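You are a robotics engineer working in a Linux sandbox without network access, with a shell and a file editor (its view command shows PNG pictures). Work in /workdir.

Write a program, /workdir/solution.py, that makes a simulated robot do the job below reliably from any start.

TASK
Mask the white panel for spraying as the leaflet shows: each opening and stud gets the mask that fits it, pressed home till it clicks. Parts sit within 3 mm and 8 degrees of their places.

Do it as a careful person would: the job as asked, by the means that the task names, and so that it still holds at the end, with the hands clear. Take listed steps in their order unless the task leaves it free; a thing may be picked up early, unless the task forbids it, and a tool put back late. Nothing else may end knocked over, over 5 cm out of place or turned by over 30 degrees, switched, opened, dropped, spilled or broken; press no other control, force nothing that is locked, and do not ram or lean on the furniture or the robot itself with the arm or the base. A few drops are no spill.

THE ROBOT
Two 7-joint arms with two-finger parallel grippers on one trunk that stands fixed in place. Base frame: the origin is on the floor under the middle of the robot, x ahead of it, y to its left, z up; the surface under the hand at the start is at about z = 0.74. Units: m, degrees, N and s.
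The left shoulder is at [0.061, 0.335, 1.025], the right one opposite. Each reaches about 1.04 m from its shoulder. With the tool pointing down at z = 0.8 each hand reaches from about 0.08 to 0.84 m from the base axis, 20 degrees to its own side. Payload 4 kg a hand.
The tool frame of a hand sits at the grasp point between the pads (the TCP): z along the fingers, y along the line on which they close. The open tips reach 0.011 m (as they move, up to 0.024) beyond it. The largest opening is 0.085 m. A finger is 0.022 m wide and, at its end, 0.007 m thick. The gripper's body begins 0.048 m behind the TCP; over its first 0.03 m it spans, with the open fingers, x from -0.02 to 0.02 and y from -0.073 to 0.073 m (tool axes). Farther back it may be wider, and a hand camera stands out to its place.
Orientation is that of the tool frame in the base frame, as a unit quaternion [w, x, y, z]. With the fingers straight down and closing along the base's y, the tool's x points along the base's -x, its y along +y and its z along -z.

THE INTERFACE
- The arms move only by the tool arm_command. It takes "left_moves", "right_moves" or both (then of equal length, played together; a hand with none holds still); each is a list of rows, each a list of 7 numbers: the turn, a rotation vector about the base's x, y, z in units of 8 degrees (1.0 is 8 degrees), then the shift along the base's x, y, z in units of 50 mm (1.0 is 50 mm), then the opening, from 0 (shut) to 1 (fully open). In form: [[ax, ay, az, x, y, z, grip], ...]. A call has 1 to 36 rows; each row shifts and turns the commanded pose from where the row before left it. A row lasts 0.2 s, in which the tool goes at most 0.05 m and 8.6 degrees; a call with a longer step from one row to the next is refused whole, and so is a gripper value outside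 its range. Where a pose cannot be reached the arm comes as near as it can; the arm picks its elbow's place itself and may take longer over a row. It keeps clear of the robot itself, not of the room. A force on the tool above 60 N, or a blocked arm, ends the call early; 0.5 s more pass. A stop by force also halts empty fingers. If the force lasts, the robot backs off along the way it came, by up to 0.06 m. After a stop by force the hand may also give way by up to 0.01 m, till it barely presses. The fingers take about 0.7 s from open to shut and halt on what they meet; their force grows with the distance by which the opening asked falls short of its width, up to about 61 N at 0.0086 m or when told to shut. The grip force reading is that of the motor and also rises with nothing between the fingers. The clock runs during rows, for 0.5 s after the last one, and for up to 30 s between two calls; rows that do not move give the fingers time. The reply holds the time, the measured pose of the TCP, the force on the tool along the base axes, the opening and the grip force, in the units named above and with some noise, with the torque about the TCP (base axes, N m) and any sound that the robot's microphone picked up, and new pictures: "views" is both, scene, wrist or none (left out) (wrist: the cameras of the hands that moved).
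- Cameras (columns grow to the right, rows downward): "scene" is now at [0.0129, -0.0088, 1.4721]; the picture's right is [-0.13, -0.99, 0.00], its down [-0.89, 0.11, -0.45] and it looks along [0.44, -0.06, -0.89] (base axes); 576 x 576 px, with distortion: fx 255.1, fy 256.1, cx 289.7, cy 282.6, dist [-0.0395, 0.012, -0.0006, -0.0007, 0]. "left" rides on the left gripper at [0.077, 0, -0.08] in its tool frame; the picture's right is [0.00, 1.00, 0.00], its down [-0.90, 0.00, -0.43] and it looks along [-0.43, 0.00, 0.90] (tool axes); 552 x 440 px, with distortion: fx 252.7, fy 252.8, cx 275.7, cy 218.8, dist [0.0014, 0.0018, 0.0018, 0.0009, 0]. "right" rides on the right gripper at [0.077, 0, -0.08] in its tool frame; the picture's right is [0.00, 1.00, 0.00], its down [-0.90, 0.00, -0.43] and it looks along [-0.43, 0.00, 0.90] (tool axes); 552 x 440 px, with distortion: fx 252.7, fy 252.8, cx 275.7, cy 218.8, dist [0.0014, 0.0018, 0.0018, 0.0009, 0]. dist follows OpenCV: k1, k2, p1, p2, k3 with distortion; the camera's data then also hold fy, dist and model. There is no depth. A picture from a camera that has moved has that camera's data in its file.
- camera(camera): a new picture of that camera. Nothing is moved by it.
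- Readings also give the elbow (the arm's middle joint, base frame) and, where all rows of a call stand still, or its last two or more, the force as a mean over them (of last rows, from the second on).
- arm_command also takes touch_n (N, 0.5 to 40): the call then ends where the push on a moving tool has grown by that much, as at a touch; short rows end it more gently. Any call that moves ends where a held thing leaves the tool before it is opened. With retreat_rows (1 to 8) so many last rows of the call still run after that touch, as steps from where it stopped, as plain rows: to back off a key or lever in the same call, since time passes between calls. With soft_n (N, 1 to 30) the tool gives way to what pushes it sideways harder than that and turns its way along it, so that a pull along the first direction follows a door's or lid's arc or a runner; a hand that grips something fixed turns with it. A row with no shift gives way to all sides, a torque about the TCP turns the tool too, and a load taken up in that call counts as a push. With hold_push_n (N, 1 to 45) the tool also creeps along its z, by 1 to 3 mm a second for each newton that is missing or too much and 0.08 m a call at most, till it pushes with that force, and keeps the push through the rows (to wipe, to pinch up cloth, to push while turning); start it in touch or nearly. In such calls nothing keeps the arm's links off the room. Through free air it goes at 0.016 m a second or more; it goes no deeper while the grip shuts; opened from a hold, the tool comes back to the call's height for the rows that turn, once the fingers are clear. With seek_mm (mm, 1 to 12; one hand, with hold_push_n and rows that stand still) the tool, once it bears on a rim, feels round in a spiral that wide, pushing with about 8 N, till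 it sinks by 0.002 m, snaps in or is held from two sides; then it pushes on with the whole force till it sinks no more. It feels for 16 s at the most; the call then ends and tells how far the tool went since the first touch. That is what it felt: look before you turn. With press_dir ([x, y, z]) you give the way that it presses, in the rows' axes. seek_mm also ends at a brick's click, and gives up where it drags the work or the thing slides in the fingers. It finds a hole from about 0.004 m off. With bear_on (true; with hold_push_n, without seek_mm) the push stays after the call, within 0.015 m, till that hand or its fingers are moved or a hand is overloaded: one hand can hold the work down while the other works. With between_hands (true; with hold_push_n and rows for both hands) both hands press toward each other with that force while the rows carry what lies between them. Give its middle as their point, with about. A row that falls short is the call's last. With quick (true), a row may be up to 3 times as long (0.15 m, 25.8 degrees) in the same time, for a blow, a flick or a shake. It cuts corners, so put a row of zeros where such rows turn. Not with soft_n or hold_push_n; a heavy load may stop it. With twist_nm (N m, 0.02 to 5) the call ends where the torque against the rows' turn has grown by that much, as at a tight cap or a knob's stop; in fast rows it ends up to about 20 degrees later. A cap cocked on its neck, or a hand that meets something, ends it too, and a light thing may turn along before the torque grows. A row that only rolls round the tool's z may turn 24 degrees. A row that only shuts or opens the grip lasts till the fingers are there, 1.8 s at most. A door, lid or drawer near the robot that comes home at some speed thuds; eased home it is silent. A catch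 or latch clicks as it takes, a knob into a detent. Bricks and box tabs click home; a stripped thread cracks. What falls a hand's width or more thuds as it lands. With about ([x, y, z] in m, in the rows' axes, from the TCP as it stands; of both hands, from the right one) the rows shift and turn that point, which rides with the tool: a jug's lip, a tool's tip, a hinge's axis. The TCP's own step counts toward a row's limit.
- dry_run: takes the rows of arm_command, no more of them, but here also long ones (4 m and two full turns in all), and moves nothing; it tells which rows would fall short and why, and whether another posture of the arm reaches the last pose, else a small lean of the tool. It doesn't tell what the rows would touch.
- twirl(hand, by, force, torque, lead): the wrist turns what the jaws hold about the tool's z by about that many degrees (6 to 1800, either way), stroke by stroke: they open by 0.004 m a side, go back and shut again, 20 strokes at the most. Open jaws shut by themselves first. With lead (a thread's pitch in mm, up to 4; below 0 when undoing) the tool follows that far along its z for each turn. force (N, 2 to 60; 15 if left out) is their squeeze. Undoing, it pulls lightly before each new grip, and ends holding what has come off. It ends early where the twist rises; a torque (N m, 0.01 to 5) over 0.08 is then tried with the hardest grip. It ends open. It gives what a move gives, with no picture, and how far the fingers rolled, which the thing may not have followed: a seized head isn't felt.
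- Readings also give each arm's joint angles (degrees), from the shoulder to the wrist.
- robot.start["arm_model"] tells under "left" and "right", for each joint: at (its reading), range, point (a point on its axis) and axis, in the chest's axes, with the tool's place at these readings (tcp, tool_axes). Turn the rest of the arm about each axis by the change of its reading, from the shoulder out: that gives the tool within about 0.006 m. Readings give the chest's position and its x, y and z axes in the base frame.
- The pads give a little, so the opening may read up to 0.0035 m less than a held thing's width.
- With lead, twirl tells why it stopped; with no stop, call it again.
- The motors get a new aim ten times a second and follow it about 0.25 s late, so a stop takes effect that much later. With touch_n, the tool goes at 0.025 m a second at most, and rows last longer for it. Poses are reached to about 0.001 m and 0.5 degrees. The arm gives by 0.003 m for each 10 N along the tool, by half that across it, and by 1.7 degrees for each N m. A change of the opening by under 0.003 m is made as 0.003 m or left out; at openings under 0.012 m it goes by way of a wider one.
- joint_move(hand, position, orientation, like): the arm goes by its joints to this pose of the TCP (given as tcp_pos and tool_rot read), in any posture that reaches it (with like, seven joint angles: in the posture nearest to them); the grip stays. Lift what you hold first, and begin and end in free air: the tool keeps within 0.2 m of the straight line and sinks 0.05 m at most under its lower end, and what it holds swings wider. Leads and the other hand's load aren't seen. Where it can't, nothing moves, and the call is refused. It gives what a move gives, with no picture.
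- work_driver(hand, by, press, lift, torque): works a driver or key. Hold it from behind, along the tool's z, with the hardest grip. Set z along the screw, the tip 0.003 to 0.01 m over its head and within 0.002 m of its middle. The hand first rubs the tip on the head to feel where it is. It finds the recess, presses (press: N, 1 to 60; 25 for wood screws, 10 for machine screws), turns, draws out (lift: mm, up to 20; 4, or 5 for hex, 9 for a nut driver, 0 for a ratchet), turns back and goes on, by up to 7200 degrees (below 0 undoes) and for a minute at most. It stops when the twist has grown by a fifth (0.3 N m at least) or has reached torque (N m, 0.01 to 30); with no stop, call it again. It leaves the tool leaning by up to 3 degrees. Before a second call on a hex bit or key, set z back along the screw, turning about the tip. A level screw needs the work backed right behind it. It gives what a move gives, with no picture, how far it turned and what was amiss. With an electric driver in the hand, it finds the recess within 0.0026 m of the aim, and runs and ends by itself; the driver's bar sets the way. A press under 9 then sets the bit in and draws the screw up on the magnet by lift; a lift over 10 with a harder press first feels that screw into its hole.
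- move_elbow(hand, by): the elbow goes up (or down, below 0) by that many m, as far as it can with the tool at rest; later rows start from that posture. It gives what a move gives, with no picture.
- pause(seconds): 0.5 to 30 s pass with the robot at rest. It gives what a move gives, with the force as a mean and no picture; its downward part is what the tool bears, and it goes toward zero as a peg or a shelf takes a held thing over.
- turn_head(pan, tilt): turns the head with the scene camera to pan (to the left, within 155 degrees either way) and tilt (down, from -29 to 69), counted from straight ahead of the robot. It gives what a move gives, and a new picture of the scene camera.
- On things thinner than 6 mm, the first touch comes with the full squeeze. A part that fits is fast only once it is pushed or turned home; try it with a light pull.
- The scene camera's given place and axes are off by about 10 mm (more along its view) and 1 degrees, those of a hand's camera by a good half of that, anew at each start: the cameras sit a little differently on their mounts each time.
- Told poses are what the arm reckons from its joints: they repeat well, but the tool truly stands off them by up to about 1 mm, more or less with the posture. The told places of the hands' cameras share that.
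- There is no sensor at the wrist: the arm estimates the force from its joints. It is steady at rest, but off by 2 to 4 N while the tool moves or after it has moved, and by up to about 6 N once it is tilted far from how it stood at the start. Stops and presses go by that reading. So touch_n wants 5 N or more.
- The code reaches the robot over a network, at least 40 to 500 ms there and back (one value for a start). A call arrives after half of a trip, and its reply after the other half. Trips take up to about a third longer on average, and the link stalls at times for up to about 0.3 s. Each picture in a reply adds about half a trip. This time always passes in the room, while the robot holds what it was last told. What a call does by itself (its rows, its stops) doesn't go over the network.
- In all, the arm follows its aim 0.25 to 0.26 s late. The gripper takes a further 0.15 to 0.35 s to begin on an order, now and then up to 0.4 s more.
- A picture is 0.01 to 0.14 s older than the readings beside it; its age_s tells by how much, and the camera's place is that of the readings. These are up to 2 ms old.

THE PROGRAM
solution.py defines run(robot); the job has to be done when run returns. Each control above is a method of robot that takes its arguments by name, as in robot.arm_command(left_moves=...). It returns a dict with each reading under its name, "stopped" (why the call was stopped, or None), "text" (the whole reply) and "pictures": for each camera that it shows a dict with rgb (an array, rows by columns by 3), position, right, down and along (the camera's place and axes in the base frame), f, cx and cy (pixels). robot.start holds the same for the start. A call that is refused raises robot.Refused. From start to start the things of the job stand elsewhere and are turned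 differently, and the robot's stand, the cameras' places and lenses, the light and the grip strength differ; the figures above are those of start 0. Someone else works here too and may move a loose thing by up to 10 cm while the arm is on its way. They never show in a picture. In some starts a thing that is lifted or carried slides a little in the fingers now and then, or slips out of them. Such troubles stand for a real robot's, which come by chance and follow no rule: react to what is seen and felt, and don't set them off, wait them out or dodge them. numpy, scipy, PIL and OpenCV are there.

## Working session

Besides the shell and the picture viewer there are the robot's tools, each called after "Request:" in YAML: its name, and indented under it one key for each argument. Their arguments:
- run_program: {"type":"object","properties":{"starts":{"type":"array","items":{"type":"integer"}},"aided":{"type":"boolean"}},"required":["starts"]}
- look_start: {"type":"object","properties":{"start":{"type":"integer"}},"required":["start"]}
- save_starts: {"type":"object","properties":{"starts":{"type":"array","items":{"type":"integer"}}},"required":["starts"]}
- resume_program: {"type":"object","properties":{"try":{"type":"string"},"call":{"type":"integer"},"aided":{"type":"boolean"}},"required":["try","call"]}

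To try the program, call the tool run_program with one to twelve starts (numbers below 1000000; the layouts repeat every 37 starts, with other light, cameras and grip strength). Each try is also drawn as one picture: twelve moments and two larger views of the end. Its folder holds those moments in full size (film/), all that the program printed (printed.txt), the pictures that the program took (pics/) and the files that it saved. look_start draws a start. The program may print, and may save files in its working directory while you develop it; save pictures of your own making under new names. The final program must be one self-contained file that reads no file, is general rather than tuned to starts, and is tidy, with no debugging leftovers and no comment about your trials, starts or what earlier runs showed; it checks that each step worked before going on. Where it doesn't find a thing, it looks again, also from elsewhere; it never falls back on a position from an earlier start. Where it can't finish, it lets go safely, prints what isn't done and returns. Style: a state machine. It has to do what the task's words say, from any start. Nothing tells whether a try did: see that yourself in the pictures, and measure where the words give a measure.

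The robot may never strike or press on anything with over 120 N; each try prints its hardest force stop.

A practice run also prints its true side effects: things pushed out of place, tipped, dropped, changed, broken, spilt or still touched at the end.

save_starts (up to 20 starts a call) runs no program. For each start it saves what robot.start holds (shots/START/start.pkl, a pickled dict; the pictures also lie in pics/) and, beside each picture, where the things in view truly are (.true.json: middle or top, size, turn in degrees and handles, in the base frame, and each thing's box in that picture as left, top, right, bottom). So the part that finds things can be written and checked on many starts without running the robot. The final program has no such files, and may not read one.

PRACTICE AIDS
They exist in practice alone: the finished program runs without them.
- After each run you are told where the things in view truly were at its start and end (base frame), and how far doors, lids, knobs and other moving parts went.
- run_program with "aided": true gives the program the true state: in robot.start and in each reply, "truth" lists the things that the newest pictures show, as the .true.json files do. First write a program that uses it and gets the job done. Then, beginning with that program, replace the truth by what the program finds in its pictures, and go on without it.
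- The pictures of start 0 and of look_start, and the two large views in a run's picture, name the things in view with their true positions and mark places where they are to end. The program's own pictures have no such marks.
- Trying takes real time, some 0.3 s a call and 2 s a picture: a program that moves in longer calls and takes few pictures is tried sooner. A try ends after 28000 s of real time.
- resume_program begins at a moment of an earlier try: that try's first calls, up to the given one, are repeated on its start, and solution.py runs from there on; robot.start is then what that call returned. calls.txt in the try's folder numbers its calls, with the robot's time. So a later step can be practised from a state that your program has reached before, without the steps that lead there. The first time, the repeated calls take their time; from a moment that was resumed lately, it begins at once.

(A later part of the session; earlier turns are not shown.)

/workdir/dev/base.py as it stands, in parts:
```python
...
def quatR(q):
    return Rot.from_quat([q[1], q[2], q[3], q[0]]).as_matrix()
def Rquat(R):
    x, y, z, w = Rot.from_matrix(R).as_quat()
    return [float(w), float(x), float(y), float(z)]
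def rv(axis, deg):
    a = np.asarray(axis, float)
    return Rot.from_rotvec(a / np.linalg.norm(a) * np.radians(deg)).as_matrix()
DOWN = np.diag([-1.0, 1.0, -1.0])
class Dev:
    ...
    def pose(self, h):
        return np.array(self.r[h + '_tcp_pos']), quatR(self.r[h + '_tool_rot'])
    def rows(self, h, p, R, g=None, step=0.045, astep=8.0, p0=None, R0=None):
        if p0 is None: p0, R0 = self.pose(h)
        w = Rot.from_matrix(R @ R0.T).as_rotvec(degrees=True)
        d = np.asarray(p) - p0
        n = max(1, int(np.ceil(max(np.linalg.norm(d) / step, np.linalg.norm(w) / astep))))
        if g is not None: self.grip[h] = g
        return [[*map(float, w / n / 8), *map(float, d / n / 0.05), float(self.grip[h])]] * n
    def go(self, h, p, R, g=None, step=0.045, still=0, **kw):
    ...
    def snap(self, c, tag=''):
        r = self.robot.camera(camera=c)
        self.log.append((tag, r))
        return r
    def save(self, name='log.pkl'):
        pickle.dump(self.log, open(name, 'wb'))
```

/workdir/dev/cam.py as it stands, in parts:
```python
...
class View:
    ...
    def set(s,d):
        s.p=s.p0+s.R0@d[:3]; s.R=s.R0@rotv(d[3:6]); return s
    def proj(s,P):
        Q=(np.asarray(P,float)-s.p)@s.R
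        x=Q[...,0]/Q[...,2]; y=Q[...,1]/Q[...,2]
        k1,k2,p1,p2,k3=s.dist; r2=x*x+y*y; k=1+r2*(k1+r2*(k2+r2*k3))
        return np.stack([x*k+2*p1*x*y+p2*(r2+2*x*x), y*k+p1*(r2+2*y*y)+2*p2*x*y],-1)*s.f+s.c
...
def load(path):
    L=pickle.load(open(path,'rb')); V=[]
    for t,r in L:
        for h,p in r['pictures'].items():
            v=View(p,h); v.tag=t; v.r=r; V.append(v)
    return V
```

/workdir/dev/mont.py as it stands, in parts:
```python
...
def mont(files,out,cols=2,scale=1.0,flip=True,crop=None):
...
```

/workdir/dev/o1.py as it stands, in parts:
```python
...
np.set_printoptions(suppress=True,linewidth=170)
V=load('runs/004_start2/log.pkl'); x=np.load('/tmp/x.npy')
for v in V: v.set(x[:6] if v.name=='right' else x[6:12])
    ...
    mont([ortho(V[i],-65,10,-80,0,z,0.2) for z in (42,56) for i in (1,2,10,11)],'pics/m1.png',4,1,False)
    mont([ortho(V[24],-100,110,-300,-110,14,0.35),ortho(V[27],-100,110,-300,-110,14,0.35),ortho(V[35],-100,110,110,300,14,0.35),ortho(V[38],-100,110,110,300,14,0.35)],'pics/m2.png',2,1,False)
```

```bash
cd /workdir; cat > dev/ik.py <<'EOF'
SIGN = {'left': 1, 'right': -1}
LIM = np.array([[-175, 175], [-126, 126], [-175, 175], [2, 145], [-175, 175], [-117, 117], [-175, 175]], float)
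def Rz(a): return rv([0, 0, 1], a)
def Ry(a): return rv([0, 1, 0], a)
def ik(h, p, R, swivel, flip=False):
    s = SIGN[h]; S = np.array([0.06, 0.33 * s, 1.0247]); a, b = 0.4207, 0.3144
    W = p - 0.3095 * R[:, 2]; d = np.linalg.norm(W - S)
    if d > a + b - 0.003: return None
    n = (W - S) / d; up = np.array([0, 0, 1.0]) - n[2] * n; up /= np.linalg.norm(up); out = s * np.cross(up, n)
    l = (a * a - b * b + d * d) / (2 * d); r = np.sqrt(a * a - l * l)
    E = S + l * n + r * (np.cos(np.radians(swivel)) * up + np.sin(np.radians(swivel)) * out)
    u = (E - S) / a; f = (W - E) / b
    t1 = np.degrees(np.arctan2(u[1], u[0])); t2 = np.degrees(np.arccos(u[2]))
    M = Rz(t1) @ Ry(t2); g = M.T @ f
    t3 = np.degrees(np.arctan2(g[1], g[0])); t4 = np.degrees(np.arccos(g[2]))
    M = M @ Rz(t3) @ Ry(t4); g = M.T @ R[:, 2]
    t5 = np.degrees(np.arctan2(g[1], g[0])); t6 = np.degrees(np.arccos(g[2]))
    if flip: t5, t6 = t5 + 180, -t6
    M = M @ Rz(t5) @ Ry(t6); g = M.T @ -R[:, 0]
    t7 = np.degrees(np.arctan2(g[1], g[0]))
    q = np.array([-s * t1, t2, s * t3, t4, s * t5, t6, s * t7])
    return (q + 180) % 360 - 180
def best_ik(h, p, R):
    best = None
    for sw in range(-10, 80, 5):
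        q = ik(h, np.array(p), R, sw)
        if q is None: return None
        m = np.minimum(q - LIM[:, 0], LIM[:, 1] - q)
        c = ((sw - 25) / 30) ** 2 + (np.maximum(0, 20 - m) ** 2).sum() / 100
        if best is None or c < best[0]: best = (c, q)
    return best[1]
def jm(d, h, p, R):
    q = best_ik(h, p, R)
    t = d.r['time']
    d.r = d.robot.joint_move(hand=h, position=[float(v) for v in p], orientation=Rquat(R), like=[float(v) for v in q])
    pp, S = d.pose(h)
    print('jm', h, np.round(q), d.r[h + '_joint angles'], 'err', np.round((pp - p) * 1000, 1), round(Rot.from_matrix(S @ R.T).magnitude() * 57.3, 2), 'dt', round(d.r['time'] - t, 1), d.r['stopped'])
def frame(z, x):
    z = np.array(z, float); z /= np.linalg.norm(z); x = np.array(x, float); x -= z * (x @ z); x /= np.linalg.norm(x)
    return np.array([x, np.cross(z, x), z]).T
def hold(d, h, g=None, n=3, **kw):
    if g is not None: d.grip[h] = g
    d.r = d.robot.arm_command(**{h + '_moves': [[0, 0, 0, 0, 0, 0, float(d.grip[h])]] * n}, **kw)
    r = d.r
    print('hold', h, r[h + '_tcp_pos'], r[h + '_tool_rot'], 'F', r[h + '_contact_force'], 'open', r[h + '_opening'], r[h + '_grasp_force'], 't', r['time'], r['stopped'], extra(r))
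def extra(r):
    return [l for l in r['text'].split('\n') if not l.startswith(('left_', 'right_', 'time', 'chest', 'head', 'left joints', 'right joints'))]
EOF
cat dev/base.py dev/ik.py > solution.py; cat >> solution.py <<'EOF'

def run(robot):
    d = Dev(robot)
    jm(d, 'left', np.array([0.42, 0.25, 1.0]), DOWN)
    c = np.array([0.450, -0.157, 0.747]); a = np.array([np.cos(np.radians(-63)), np.sin(np.radians(-63)), 0])
    R = frame([0, 0, -1], -a); p = c - 0.0125 * a; p[2] = 0.766
    jm(d, 'right', p + [0, 0, 0.08], R)
    for i in range(3): hold(d, 'right', n=1)
    d.snap('right', 'g85')
    for g in (0.7, 0.5, 0.15, 0.0, 0.3):
        hold(d, 'right', g, n=2); d.snap('right', 'g%f' % g); d.log[-1][1]['read'] = {k: v for k, v in d.r.items() if k != 'truth'}
    d.go('right', p, R, step=0.02, still=2); d.snap('right', 'pre')
    hold(d, 'right', 0.0, n=2); d.snap('right', 'grip')
    d.go('right', p + [0, 0, 0.12], R); hold(d, 'right'); d.snap('right', 'held')
    H = np.array([0.45, 0.0, 0.87]); ax = np.array([0, 1, 1]) / 2 ** .5
    RA = frame([0, 1, -1], -ax); RB = frame(-ax, [-1, 0, 0])
    pA = H - RA @ np.array([-0.0125, 0, 0.019])
    jm(d, 'right', pA + [0, 0, 0.05], RA); d.go('right', pA, RA, still=2)
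    pB = H + ax * (0.0165 - 0.014 + 0.0245)
    hold(d, 'left', 0.32, n=1)
    jm(d, 'left', pB + ax * 0.08, RB); hold(d, 'left'); d.snap('left', 'h0'); d.snap('right', 'h0')
    print(robot.dry_run(left_moves=d.rows('left', pB, RB))['text'])
    d.go('left', pB + ax * 0.03, RB, step=0.02, still=2); d.snap('left', 'h1'); d.snap('right', 'h1'); print(extra(d.r))
    d.go('left', pB, RB, step=0.01, still=2); d.snap('left', 'h2'); d.snap('right', 'h2'); print(extra(d.r)); d.snap('scene', 'h2')
    hold(d, 'left', 0.0); hold(d, 'right'); d.snap('left', 'h3')
    hold(d, 'right', 0.35); 
    d.go('right', pA - RA[:, 2] * 0.05, RA, step=0.02, still=2); d.snap('left', 'h4'); d.snap('right', 'h4'); hold(d, 'left')
    jm(d, 'left', np.array([0.48, 0.08, 0.92]), DOWN)
    for dr, R2 in (([0, -1, 0], frame([0, 1, -0.1], [0, 0, 1])), ([-0.7, -0.7, 0], frame([0.7, 0.7, -0.1], [0, 0, 1]))):
        cpos = np.array([0.48, 0.08, 0.95]) + 0.2 * np.array(dr)
        try:
            jm(d, 'right', cpos - R2 @ np.array([0.077, 0, -0.08]) + [0, 0, 0.04], R2); hold(d, 'right', 1.0); d.snap('right', 'side')
        except robot.Refused as e: print(e)
    d.save()
EOF
```

```text
(no output)
```

Request:
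run_program:
  starts: [2]
  aided: true

```text
start 2: the program crashed; ended at 26 s after 24 calls; force stops 0; side effects: mk screw is still touched; picture: runs/005_start2/film.png
truly, at the start (base frame, m): window mask middle [0.397, 0.103, 0.755], turned 58.0 degrees; slot mask middle [0.611, 0.196, 0.748], turned 74.0 degrees; slot mask middle [0.743, 0.172, 0.748], turned -60.0 degrees; large masking plug middle [0.419, -0.273, 0.757], turned -31.0 degrees; medium masking plug middle [0.479, -0.07, 0.749], turned 41.0 degrees; medium masking plug middle [0.404, -0.36, 0.749], turned -127.0 degrees; masking cap middle [0.423, -0.112, 0.746], turned -151.0 degrees; masking cap middle [0.629, -0.392, 0.746], turned -93.0 degrees; masking cap middle [0.562, -0.285, 0.76], turned -21.0 degrees; small masking plug middle [0.684, 0.214, 0.747], turned 6.0 degrees; small masking plug middle [0.45, -0.157, 0.747], turned -63.0 degrees; small masking plug middle [0.503, 0.197, 0.747], turned -42.0 degrees; small masking plug middle [0.483, 0.025, 0.747], turned 126.0 degrees; sample cover middle [0.485, 0.36, 0.755], turned 0.0 degrees; leaflet middle [0.789, -0.145, 0.873], turned -90.0 degrees
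truly, at the end (base frame, m): window mask middle [0.397, 0.103, 0.755], turned 58.0 degrees; slot mask middle [0.611, 0.196, 0.748], turned 74.0 degrees; slot mask middle [0.743, 0.172, 0.748], turned -60.0 degrees; large masking plug middle [0.419, -0.273, 0.757], turned -31.0 degrees; medium masking plug middle [0.479, -0.07, 0.749], turned 41.0 degrees; medium masking plug middle [0.404, -0.36, 0.749], turned -127.0 degrees; masking cap middle [0.423, -0.112, 0.746], turned -151.0 degrees; masking cap middle [0.629, -0.392, 0.746], turned -93.0 degrees; masking cap middle [0.562, -0.285, 0.76], turned -21.0 degrees; small masking plug middle [0.684, 0.214, 0.747], turned 6.0 degrees; small masking plug middle [0.451, -0.158, 0.867], turned -107.0 degrees; small masking plug middle [0.503, 0.197, 0.747], turned -42.0 degrees; small masking plug middle [0.483, 0.025, 0.747], turned 126.0 degrees; sample cover middle [0.485, 0.36, 0.755], turned 0.0 degrees; brown mailer right inner wall middle [0.365, 0.443, 0.741], turned to 0.0 degrees (shut 90.0, open 0.0); leaflet middle [0.789, -0.145, 0.873], turned -90.0 degrees
truly, parts that move: brown mailer right inner wall turns from 90 (shut) to 0 (open) degrees: 0 at the start, 0 to 0 on the way, 0 at the end; brown mailer right wall top turns from 90 (shut) to 0 (open) degrees: 0 at the start, 0 to 0 on the way, 0 at the end
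 22.2, 70.4, 143.8] err [ 0.1 -0.3  0.1] 0.34 dt 2.7 None
jm right [ -3.  37. -42. 107.  32.  49.  61.] [-2.2, 37.7, -41.3, 106.1, 32.4, 48.4, 61.6] err [-0.3 -0.   0.1] 0.27 dt 4.9 None
hold right [0.4441, -0.1458, 0.8463] [0.0, 0.522, 0.853, 0.002] F [-0.8, -0.6, 0.8] open 0.0852 0.1 t 8.5 None []
hold right [0.4441, -0.1458, 0.8463] [0.0, 0.522, 0.853, 0.002] F [-0.9, -0.7, 0.9] open 0.0852 0.1 t 9.3 None []
hold right [0.4441, -0.1458, 0.8463] [0.0, 0.522, 0.853, 0.002] F [-0.7, -0.7, 0.8] open 0.0852 0.0 t 10.2 None []
hold right [0.4441, -0.1458, 0.8463] [0.0, 0.522, 0.853, 0.002] F [-0.9, -0.6, 0.9] open 0.0592 0.1 t 11.9 None []
hold right [0.4441, -0.1458, 0.8463] [0.0, 0.522, 0.853, 0.002] F [-0.9, -0.6, 1.0] open 0.0424 0.2 t 13.6 None []
hold right [0.4441, -0.1458, 0.8463] [0.0, 0.522, 0.853, 0.002] F [-1.0, -0.7, 0.9] open 0.0132 0.1 t 15.4 None []
hold right [0.4441, -0.1458, 0.8463] [0.0, 0.522, 0.853, 0.002] F [-0.9, -0.7, 0.9] open 0.0 44.2 t 17.1 None []
hold right [0.4441, -0.1458, 0.8463] [0.0, 0.522, 0.853, 0.002] F [-0.9, -0.7, 0.9] open 0.026 0.0 t 19.0 None []
right at [ 0.4438 -0.1456  0.7658] err mm [-0.5  0.3 -0.2] deg 0.36 [3.6, 45.5, -33.3, 109.2, 40.3, 37.7, 54.9] t 21.2
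hold right [0.4439, -0.1456, 0.766] [0.002, 0.523, 0.853, -0.002] F [-0.9, -0.9, 1.0] open 0.0136 59.3 t 23.1 None []
right at [ 0.445  -0.1462  0.8859] err mm [ 0.7 -0.3 -0.1] deg 0.33 [-4.3, 34.2, -44.0, 103.1, 28.3, 54.3, 65.3] t 24.6
hold right [0.4449, -0.1459, 0.8854] [-0.002, 0.522, 0.853, 0.001] F [-1.9, -1.5, -0.1] open 0.0136 59.4 t 25.9 None []
Traceback (most recent call last):
  File "solution.py", line 111, in run
    jm(d, 'right', pA + [0, 0, 0.05], RA); d.go('right', pA, RA, still=2)
    ~~^^^^^^^^^^^^^^^^^^^^^^^^^^^^^^^^^^^
  File "solution.py", line 81, in jm
    d.r = d.robot.joint_move(hand=h, position=[float(v) for v in p], orientation=Rquat(R), like=[float(v) for v in q])
          ~~~~~~~~~~~~~~~~~~^^^^^^^^^^^^^^^^^^^^^^^^^^^^^^^^^^^^^^^^^^^^^^^^^^^^^^^^^^^^^^^^^^^^^^^^^^^^^^^^^^^^^^^^^^
Refused: it found no way there; nothing moved
```

```bash
cd /workdir; cat >> dev/ik.py <<'EOF'
def split(h, R):
    z = R[:, 2]; ax = np.cross([0, 0, -1.0], z); n = np.linalg.norm(ax)
    t = ax / n * np.arctan2(n, -z[2]) if n > 1e-9 else np.zeros(3)
    x = -(Rot.from_rotvec(-t).as_matrix() @ R)[:, 0]; yaw = np.degrees(np.arctan2(x[1], x[0])); s = SIGN[h]
    return t, s * ((s * yaw + 30) % 360 - 30)
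def join(t, yaw): return Rot.from_rotvec(t).as_matrix() @ Rz(yaw) @ DOWN
def cm(d, h, p, R, g=None, still=2):
    p0, R0 = d.pose(h); t0, y0 = split(h, R0); t1, y1 = split(h, R)
    n = int(np.ceil(max(np.linalg.norm(p - p0) / 0.045, np.hypot(np.degrees(np.linalg.norm(t1 - t0)), 0) / 7.5 + abs(y1 - y0) / 7.9, 1)))
    rows = []; P, Q = p0, R0
    for i in range(1, n + 1):
        u = i / n; P1, Q1 = p0 + u * (p - p0), join(t0 + u * (t1 - t0), y0 + u * (y1 - y0))
        rows += d.rows(h, P1, Q1, g, step=0.049, astep=8.5, p0=P, R0=Q); P, Q = P1, Q1
    rows += [[0, 0, 0, 0, 0, 0, float(d.grip[h])]] * still
    t = d.r['time']
    while rows:
        d.r = d.robot.arm_command(**{h + '_moves': rows[:36]}); rows = rows[36:]
        if extra(d.r): print(extra(d.r))
    pp, S = d.pose(h)
    print('cm', h, np.round(best_ik(h, p, R)), d.r[h + '_joint angles'], 'err', np.round((pp - p) * 1000, 1), round(Rot.from_matrix(S @ R.T).magnitude() * 57.3, 2), 'dt', round(d.r['time'] - t, 1), d.r['stopped'])
EOF
python3 - <<'EOF'
s=open('/workdir/solution.py').read()
run=s[s.index('\ndef run(robot)'):].replace('jm(d,','cm(d,')
open('/workdir/solution.py','w').write(open('/workdir/dev/base.py').read()+open('/workdir/dev/ik.py').read()+run)
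EOF
```

```text
(no output)
```

Request:
run_program:
  starts: [2]
  aided: true

```text
start 2: the program ran to its end; ended at 67 s after 53 calls; force stops 0; side effects: mk screw is still touched; picture: runs/006_start2/film.png
truly, at the start (base frame, m): window mask middle [0.397, 0.103, 0.755], turned 58.0 degrees; slot mask middle [0.611, 0.196, 0.748], turned 74.0 degrees; slot mask middle [0.743, 0.172, 0.748], turned -60.0 degrees; large masking plug middle [0.419, -0.273, 0.757], turned -31.0 degrees; medium masking plug middle [0.479, -0.07, 0.749], turned 41.0 degrees; medium masking plug middle [0.404, -0.36, 0.749], turned -127.0 degrees; masking cap middle [0.423, -0.112, 0.746], turned -151.0 degrees; masking cap middle [0.629, -0.392, 0.746], turned -93.0 degrees; masking cap middle [0.562, -0.285, 0.76], turned -21.0 degrees; small masking plug middle [0.684, 0.214, 0.747], turned 6.0 degrees; small masking plug middle [0.45, -0.157, 0.747], turned -63.0 degrees; small masking plug middle [0.503, 0.197, 0.747], turned -42.0 degrees; small masking plug middle [0.483, 0.025, 0.747], turned 126.0 degrees; sample cover middle [0.485, 0.36, 0.755], turned 0.0 degrees; leaflet middle [0.789, -0.145, 0.873], turned -90.0 degrees
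truly, at the end (base frame, m): window mask middle [0.397, 0.103, 0.755], turned 58.0 degrees; slot mask middle [0.611, 0.196, 0.748], turned 74.0 degrees; slot mask middle [0.743, 0.172, 0.748], turned -60.0 degrees; large masking plug middle [0.419, -0.273, 0.757], turned -31.0 degrees; medium masking plug middle [0.479, -0.07, 0.749], turned 41.0 degrees; medium masking plug middle [0.404, -0.36, 0.749], turned -127.0 degrees; masking cap middle [0.423, -0.112, 0.746], turned -151.0 degrees; masking cap middle [0.629, -0.392, 0.746], turned -93.0 degrees; masking cap middle [0.562, -0.285, 0.76], turned -21.0 degrees; small masking plug middle [0.684, 0.214, 0.747], turned 6.0 degrees; small masking plug middle [0.48, 0.08, 0.892], turned -87.0 degrees; small masking plug middle [0.503, 0.197, 0.747], turned -42.0 degrees; small masking plug middle [0.483, 0.025, 0.747], turned 126.0 degrees; sample cover middle [0.485, 0.36, 0.755], turned 0.0 degrees; leaflet middle [0.789, -0.145, 0.873], turned -90.0 degrees; brown mailer right inner wall middle [0.365, 0.443, 0.741], turned to 0.0 degrees (shut 90.0, open 0.0)
truly, parts that move: brown mailer right inner wall turns from 90 (shut) to 0 (open) degrees: 0 at the start, 0 to 0 on the way, 0 at the end; brown mailer right wall top turns from 90 (shut) to 0 (open) degrees: 0 at the start, 0 to 0 on the way, 0 at the end
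.0 None []
right at [ 0.4447 -0.1454  0.8872] err mm [0.4 0.5 1.2] deg 0.13 [2.0, 31.2, -34.3, 103.0, 21.6, 52.6, 71.3] t 21.6
hold right [0.4446, -0.1453, 0.8867] [-0.001, 0.522, 0.853, -0.001] F [-0.6, -1.7, -0.1] open 0.0136 58.9 t 22.8 None []
cm right [-17.  36. -44. 113. -39.  30. -75.] [2.3, 30.9, -13.9, 112.1, -60.2, 43.5, -56.0] err [ 1.5 -1.1 -1.6] 0.35 dt 7.9 None
right at [ 0.4494 -0.0223  0.8742] err mm [-0.6 -0.  -0.4] deg 0.57 [1.7, 36.9, -15.7, 114.4, -65.6, 37.6, -47.3] t 32.2
hold left [0.4197, 0.2501, 0.9995] [0.0, 0.0, 1.0, 0.0] F [1.8, 0.3, 0.7] open 0.0272 0.1 t 33.9 None []
cm left [ -17.   29.  -30.  113.  -47.   44. -154.] [-35.2, 42.7, -62.3, 111.8, -12.3, 31.8, 174.9] err [-0.1  0.  -0.1] 0.39 dt 2.2 None
hold left [0.4499, 0.0757, 0.9456] [0.0, -0.003, 0.923, -0.384] F [-0.6, 4.3, 1.8] open 0.0272 0.1 t 37.4 None []
every row is in reach
left at [0.4499 0.0397 0.9103] err mm [-0.1 -0.6 -0. ] deg 0.46 [-29.1, 49.3, -63.1, 112.3, 0.2, 24.2, 163.2] t 39.6
[]
left at [0.4501 0.0191 0.8889] err mm [ 0.1  0.  -0.2] deg 0.59 [-25.5, 52.6, -61.9, 113.0, 5.0, 19.2, 159.4] t 41.7
[]
hold left [0.4501, 0.0191, 0.8891] [0.002, 0.004, 0.923, -0.386] F [-0.7, 2.1, 3.3] open 0.0124 60.4 t 44.0 None []
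hold right [0.4494, -0.0222, 0.8741] [0.268, -0.652, 0.655, 0.271] F [-0.1, 0.0, 1.0] open 0.014 59.9 t 45.2 None []
hold right [0.4495, -0.0222, 0.8741] [0.269, -0.652, 0.656, 0.271] F [-0.2, -0.3, 1.8] open 0.03 0.1 t 47.1 None []
right at [ 0.4496 -0.0578  0.9105] err mm [-0.4 -0.2  0.5] deg 0.22 [-1.6, 31.4, -12.9, 114.2, -59.5, 44.9, -51.5] t 48.8
hold left [0.4501, 0.0191, 0.889] [0.001, 0.003, 0.923, -0.385] F [-1.3, 2.2, 2.4] open 0.012 59.7 t 50.5 None []
cm left [  6.  36. -41.  89.  26.  65. 127.] [10.2, 35.2, -33.6, 88.2, 21.4, 62.9, 131.0] err [-0.2  0.2  0.4] 0.47 dt 2.5 None
cm right [-32.  69. -43. 110. -65.  50. 159.] [-40.0, 80.4, -58.7, 109.0, -44.9, 34.4, 143.9] err [-0.7 -0.7 -1. ] 0.53 dt 6.9 None
hold right [0.4793, -0.0488, 0.9045] [-0.471, 0.524, 0.527, 0.475] F [-1.2, -0.9, 3.8] open 0.0852 0.1 t 62.1 None []
['right hand out of reach, approached as far as the arm can: row 10 (row 10: joint 4 at its end (1 is at the shoulder); short by 0.006 m and 3.0 degrees)']
cm right [   0.  102.  -59.  158. -153.  116.  -92.] [-38.7, 110.9, -86.9, 144.9, -15.9, -49.8, 122.0] err [ 34.9 -15.9   0.1] 18.69 dt 3.1 None
hold right [0.4261, -0.0253, 0.9054] [-0.326, 0.664, 0.404, 0.538] F [-2.3, -1.8, 4.9] open 0.0852 0.0 t 66.4 None []
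```

```bash
cd /workdir; python3 - <<'EOF'
import sys; sys.path.insert(0,'dev')
from cam import *; from mont import mont
V=load('runs/006_start2/log.pkl')
print([(i,v.tag,v.name) for i,v in enumerate(V)])
ims=[v.rgb[...,::-1].copy() for v in V]
mont([ims[i][:440,:552] for i in (2,4,6,8,11,12,13,14,15,17,18,19)],'pics/m1.png',3,1,False)
EOF
```

```text
[(0, 'g85', 'right'), (1, 'g0.700000', 'right'), (2, 'g0.500000', 'right'), (3, 'g0.150000', 'right'), (4, 'g0.000000', 'right'), (5, 'g0.300000', 'right'), (6, 'pre', 'right'), (7, 'grip', 'right'), (8, 'held', 'right'), (9, 'h0', 'left'), (10, 'h0', 'right'), (11, 'h1', 'left'), (12, 'h1', 'right'), (13, 'h2', 'left'), (14, 'h2', 'right'), (15, 'h2', 'scene'), (16, 'h3', 'left'), (17, 'h4', 'left'), (18, 'h4', 'right'), (19, 'side', 'right'), (20, 'side', 'right')]
```

View /workdir/pics/m1.png

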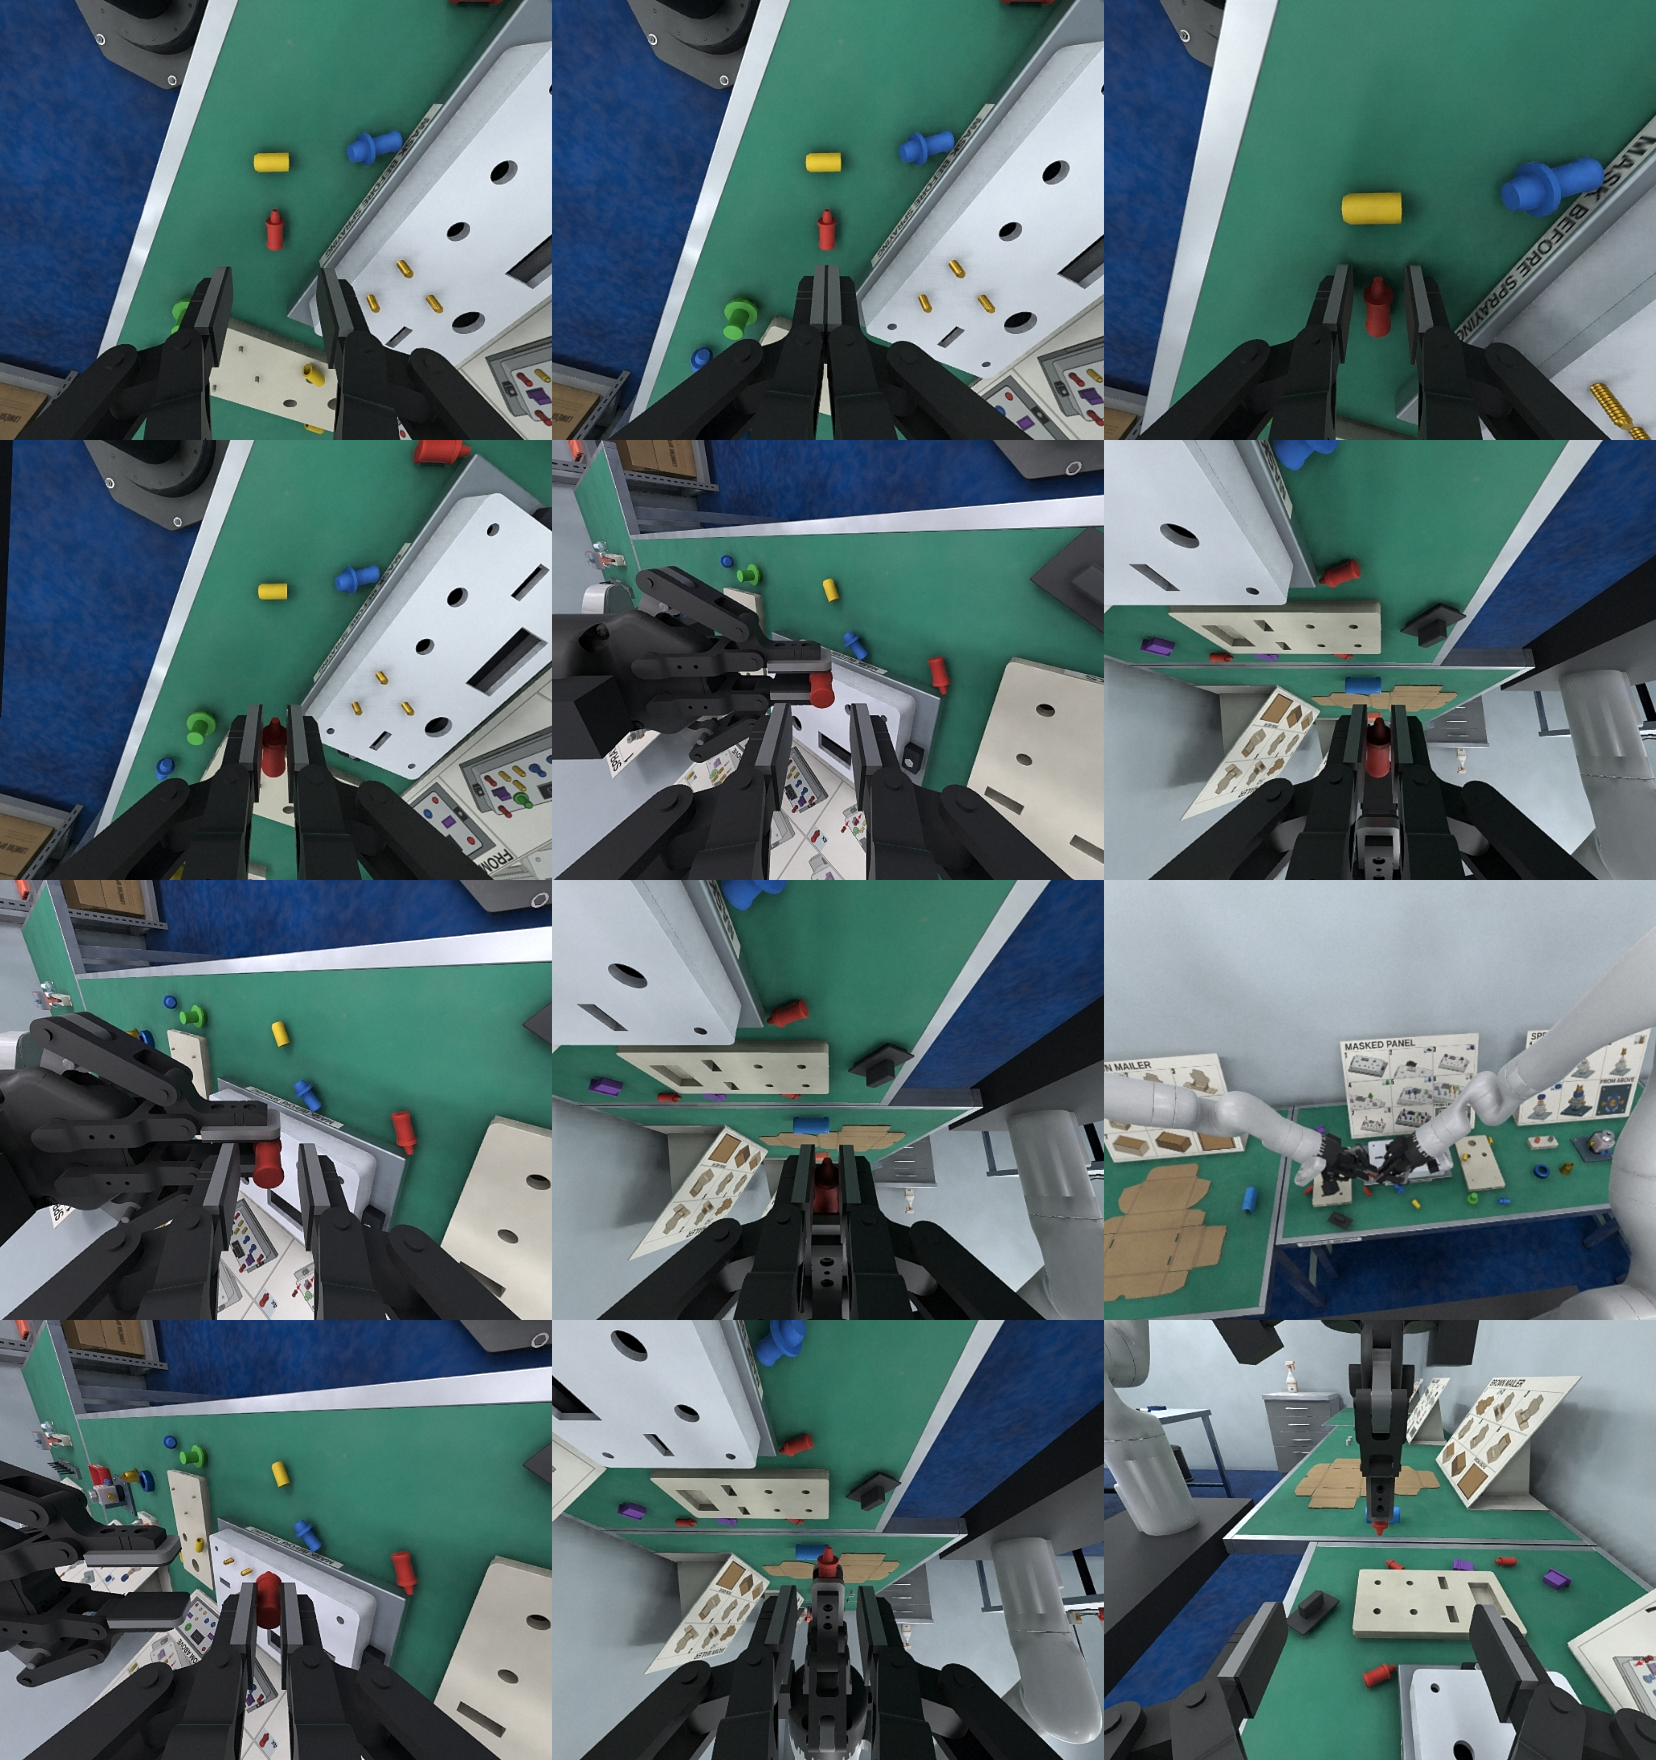

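```bash
cd /workdir; tail -12 runs/006_start2/calls.txt; cat dev/base.py dev/ik.py > solution.py; cat >> solution.py <<'EOF'

def snap2(d, h, tag):
    r0 = d.r; r = d.snap(h, tag); r['read'] = {k: v for k, v in r0.items() if k not in ('pictures', 'truth')}
    return r
def tr(r, name, near):
    t = min((t for t in r['truth'] if t['name'] == name), key=lambda t: np.linalg.norm(np.array(t['centre']) - near), default=None)
    return t and (t['centre'], t['tilt'], t['yaw'], t['foot_top_z'])
def run(robot):
    d = Dev(robot); d.grip['left'] = 0.0
    P = np.array([0.48, 0.08, 0.88])
    cm(d, 'left', P, DOWN)
    R2 = frame([0, 1, -0.25], [0, 0, 1])
    cm(d, 'right', np.array([0.48, -0.16, 0.99]) - R2 @ np.array([0.077, 0, -0.08]), R2, g=1.0); snap2(d, 'right', 'side')
    cm(d, 'left', P, Rz(90) @ DOWN); snap2(d, 'right', 'front')
    cm(d, 'left', P + [0, -0.1, 0.08], Rz(90) @ DOWN); snap2(d, 'right', 'frontnear')
    cm(d, 'left', P + [0, -0.1, 0.08], DOWN); snap2(d, 'right', 'sidenear')
    c, s = np.cos(0.0079), np.sin(0.0079)
    hole = np.array([0.5753 + c * -0.048 - s * 0.094, -0.0996 + s * -0.048 + c * 0.094, 0.782])
    cm(d, 'left', hole + [0, 0, 0.09], DOWN)
    R2 = frame([0, 1, -0.9], [0, 0, 1])
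    cm(d, 'right', hole + np.array([-0.01, -0.12, 0.16]) - R2 @ np.array([0.077, 0, -0.08]), R2)
    cm(d, 'left', hole + [0, 0, 0.0435 + 0.004], DOWN)
    r = snap2(d, 'right', 'hover'); snap2(d, 'left', 'hover'); print(hole, tr(r, 'small masking plug', hole))
    for i in range(24):
        d.r = robot.arm_command(left_moves=[[0, 0, 0, 0, 0, -0.02, 0], [0] * 7, [0] * 7]); r = d.r
        print(i, r['left_tcp_pos'], r['left_contact_force'], r['left_opening'], r['stopped'], extra(r))
        if r['left_contact_force'][2] > 45: break
    r = snap2(d, 'right', 'in'); snap2(d, 'left', 'in'); print(hole, tr(r, 'small masking plug', hole))
    hold(d, 'left', 0.3)
    cm(d, 'left', hole + [0, 0, 0.1], DOWN)
    r = snap2(d, 'right', 'out'); snap2(d, 'left', 'out'); print(hole, tr(r, 'small masking plug', hole))
    d.save()
EOF
```

```text
42 47.1 s arm_command
43 48.8 s arm_command
44 49.0 s camera
45 49.2 s camera
46 50.5 s arm_command
47 53.0 s arm_command
48 59.9 s arm_command
49 62.1 s arm_command
50 62.3 s camera
51 65.2 s arm_command
52 66.4 s arm_command
53 66.6 s camera
```

Request:
resume_program:
  try: "runs/006_start2"
  call: 50
  aided: true

```text
start 2: the program ran to its end; ended at 115 s after 44 calls; force stops 0; side effects: none; picture: runs/007_start2/film.png
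truly, at the start (base frame, m): window mask middle [0.397, 0.103, 0.755], turned 58.0 degrees; slot mask middle [0.611, 0.196, 0.748], turned 74.0 degrees; slot mask middle [0.743, 0.172, 0.748], turned -60.0 degrees; large masking plug middle [0.419, -0.273, 0.757], turned -31.0 degrees; medium masking plug middle [0.479, -0.07, 0.749], turned 41.0 degrees; medium masking plug middle [0.404, -0.36, 0.749], turned -127.0 degrees; masking cap middle [0.423, -0.112, 0.746], turned -151.0 degrees; masking cap middle [0.629, -0.392, 0.746], turned -93.0 degrees; masking cap middle [0.562, -0.285, 0.76], turned -21.0 degrees; small masking plug middle [0.684, 0.214, 0.747], turned 6.0 degrees; small masking plug middle [0.45, -0.157, 0.747], turned -63.0 degrees; small masking plug middle [0.503, 0.197, 0.747], turned -42.0 degrees; small masking plug middle [0.483, 0.025, 0.747], turned 126.0 degrees; sample cover middle [0.485, 0.36, 0.755], turned 0.0 degrees; leaflet middle [0.789, -0.145, 0.873], turned -90.0 degrees
truly, at the end (base frame, m): window mask middle [0.397, 0.103, 0.755], turned 58.0 degrees; slot mask middle [0.611, 0.196, 0.748], turned 74.0 degrees; slot mask middle [0.743, 0.172, 0.748], turned -60.0 degrees; large masking plug middle [0.419, -0.273, 0.757], turned -31.0 degrees; medium masking plug middle [0.479, -0.07, 0.749], turned 41.0 degrees; medium masking plug middle [0.404, -0.36, 0.749], turned -127.0 degrees; masking cap middle [0.423, -0.112, 0.746], turned -151.0 degrees; masking cap middle [0.629, -0.392, 0.746], turned -93.0 degrees; masking cap middle [0.562, -0.285, 0.76], turned -21.0 degrees; small masking plug middle [0.684, 0.214, 0.747], turned 6.0 degrees; small masking plug middle [0.527, -0.006, 0.79], turned -86.0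 degrees; small masking plug middle [0.503, 0.197, 0.747], turned -42.0 degrees; small masking plug middle [0.483, 0.025, 0.747], turned 126.0 degrees; leaflet middle [0.789, -0.145, 0.873], turned -90.0 degrees; sample cover middle [0.485, 0.36, 0.755], turned 0.0 degrees; retaining ring middle [0.49, -0.51, 0.748], turned 90.0 degrees
truly, parts that move: brown mailer right inner wall turns from 90 (shut) to 0 (open) degrees: 0 at the start, 0 to 0 on the way, 0 at the end; brown mailer right wall top turns from 90 (shut) to 0 (open) degrees: 0 at the start, 0 to 0 on the way, 0 at the end
 0.4] 0.26 dt 1.9 None
cm left [ 21.  40. -37.  72.  23.  76. 123.] [23.5, 39.7, -31.4, 70.9, 20.3, 74.7, 125.6] err [0.2 0.6 0.3] 0.28 dt 3.6 None
cm left [ 19.  48. -33.  73.  26.  67. 126.] [21.1, 48.4, -29.4, 71.5, 23.5, 66.2, 128.2] err [-0.3 -0.3 -0.6] 0.34 dt 1.9 None
cm right [-23.  51. -33. 105. -40.  37. 125.] [-26.2, 54.3, -38.0, 103.4, -32.3, 35.0, 119.1] err [ 0.2 -0.2 -0.7] 0.36 dt 1.9 None
cm left [ 19.  51. -32.  75.  28.  62. 125.] [21.2, 51.1, -28.5, 74.4, 25.2, 60.5, 127.2] err [0.8 0.1 0.9] 0.28 dt 1.3 None
[ 0.52655891 -0.00598213  0.782     ] ([0.528, -0.006, 0.802], 2, -87.0, [0.785, 0.819])
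0 [0.527, -0.0059, 0.8288] [1.7, 1.4, -0.5] 0.012 None []
1 [0.5272, -0.0059, 0.8278] [1.1, 1.3, -0.3] 0.012 None []
2 [0.5268, -0.006, 0.8269] [1.3, 0.8, -0.6] 0.012 None []
3 [0.5271, -0.0059, 0.8257] [1.4, 1.5, 0.1] 0.012 None []
4 [0.5268, -0.0059, 0.8247] [2.0, 1.0, -0.1] 0.012 None []
5 [0.5269, -0.006, 0.8238] [1.5, 0.1, -0.3] 0.0124 None []
6 [0.5269, -0.006, 0.8226] [2.0, -0.4, -0.3] 0.0124 None []
7 [0.5271, -0.0059, 0.8218] [1.4, -0.1, -0.7] 0.0124 None []
8 [0.5269, -0.0059, 0.8208] [0.4, 0.3, -0.7] 0.0124 None []
9 [0.5268, -0.0058, 0.8197] [-0.3, 0.3, -0.1] 0.0124 None []
10 [0.5271, -0.0059, 0.8189] [-0.3, 0.5, -0.5] 0.0124 None []
11 [0.5271, -0.006, 0.8188] [-0.3, 0.4, 1.3] 0.0124 None []
12 [0.5272, -0.0061, 0.8187] [-0.6, 0.7, 3.2] 0.0124 None []
13 [0.5273, -0.0063, 0.8186] [-1.0, 1.2, 4.8] 0.0124 None []
14 [0.5273, -0.0064, 0.8186] [-1.9, 1.8, 6.6] 0.0124 None []
15 [0.5273, -0.0064, 0.8185] [-2.3, 2.2, 8.2] 0.0124 None []
16 [0.5267, -0.006, 0.8176] [-3.6, 2.9, 8.9] 0.0124 None ['heard: snap']
17 [0.5267, -0.006, 0.8176] [-2.8, 2.5, 9.9] 0.0124 None []
18 [0.5267, -0.006, 0.8176] [-3.2, 2.9, 11.6] 0.0124 None []
19 [0.5267, -0.006, 0.8176] [-3.5, 3.4, 13.1] 0.0124 None []
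20 [0.5267, -0.006, 0.8176] [-4.0, 3.6, 14.8] 0.0124 None []
21 [0.5266, -0.006, 0.8176] [-4.6, 4.1, 16.3] 0.0124 None []
22 [0.5266, -0.006, 0.8176] [-4.9, 4.6, 18.1] 0.0124 None []
23 [0.5266, -0.006, 0.8176] [-5.6, 4.9, 19.7] 0.0124 None []
[ 0.52655891 -0.00598213  0.782     ] ([0.527, -0.006, 0.79], 1, -87.0, [0.773, 0.806])
hold left [0.5265, -0.006, 0.8175] [0.002, 0.003, 1.0, -0.001] F [0.0, 0.4, -1.0] open 0.026 0.0 t 112.8 None []
cm left [ 19.  47. -33.  72.  26.  68. 127.] [20.7, 48.6, -30.0, 71.6, 24.0, 66.0, 128.4] err [  0.5  -0.3 -11.6] 0.43 dt 1.5 None
[ 0.52655891 -0.00598213  0.782     ] ([0.527, -0.006, 0.79], 0, -86.0, [0.773, 0.806])
```

```bash
cd /workdir; cat > dev/o2.py <<'EOF'
import sys; sys.path.insert(0,'dev')
from cam import *; from mont import mont
from base import quatR
V=load('runs/007_start2/log.pkl'); x=np.load('/tmp/x.npy')
for v in V: v.set(x[:6] if v.name=='right' else x[6:12])
def side(v,ax,a0,a1,z0,z1,res,off=0):
    p=np.array(v.r['read']['left_tcp_pos']); R=quatR(v.r['read']['left_tool_rot'])
    Z,A=np.meshgrid(np.arange(z0,z1,res),np.arange(a0,a1,res),indexing='ij')
    Q=np.zeros(Z.shape+(3,)); Q[...,ax]=A; Q[...,2]=Z; Q[...,1-ax]=off
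    uv=v.proj(Q/1000@R.T+p).astype(np.float32)
    im=cv2.remap(v.rgb,uv[...,0],uv[...,1],cv2.INTER_CUBIC)[...,::-1]
    im=(255*(im/255.)**0.55).astype(np.uint8).copy()
    st=10 if res<0.2 else 20
    for a in range(int(np.ceil(z0/st)*st),z1,st):
        r=int(round((a-z0)/res)); im[r,::4]=(0,0,255); cv2.putText(im,str(a),(0,r),0,0.35,(255,0,0),1)
    for a in range(int(np.ceil(a0/st)*st),a1,st):
        r=int(round((a-a0)/res)); im[::4,r]=(0,0,255); cv2.putText(im,str(a),(r,10),0,0.35,(255,0,0),1)
    return im
mont([side(V[0],0,-90,120,-170,55,0.36),side(V[1],1,-100,100,-170,55,0.36),side(V[2],1,-45,45,-45,55,0.16)],'pics/m1.png',3,1,False)
mont([v.rgb[...,::-1].copy() for v in V[4:]],'pics/m2.png',3,1,False)
EOF
python3 dev/o2.py
```

```text
(no output)
```

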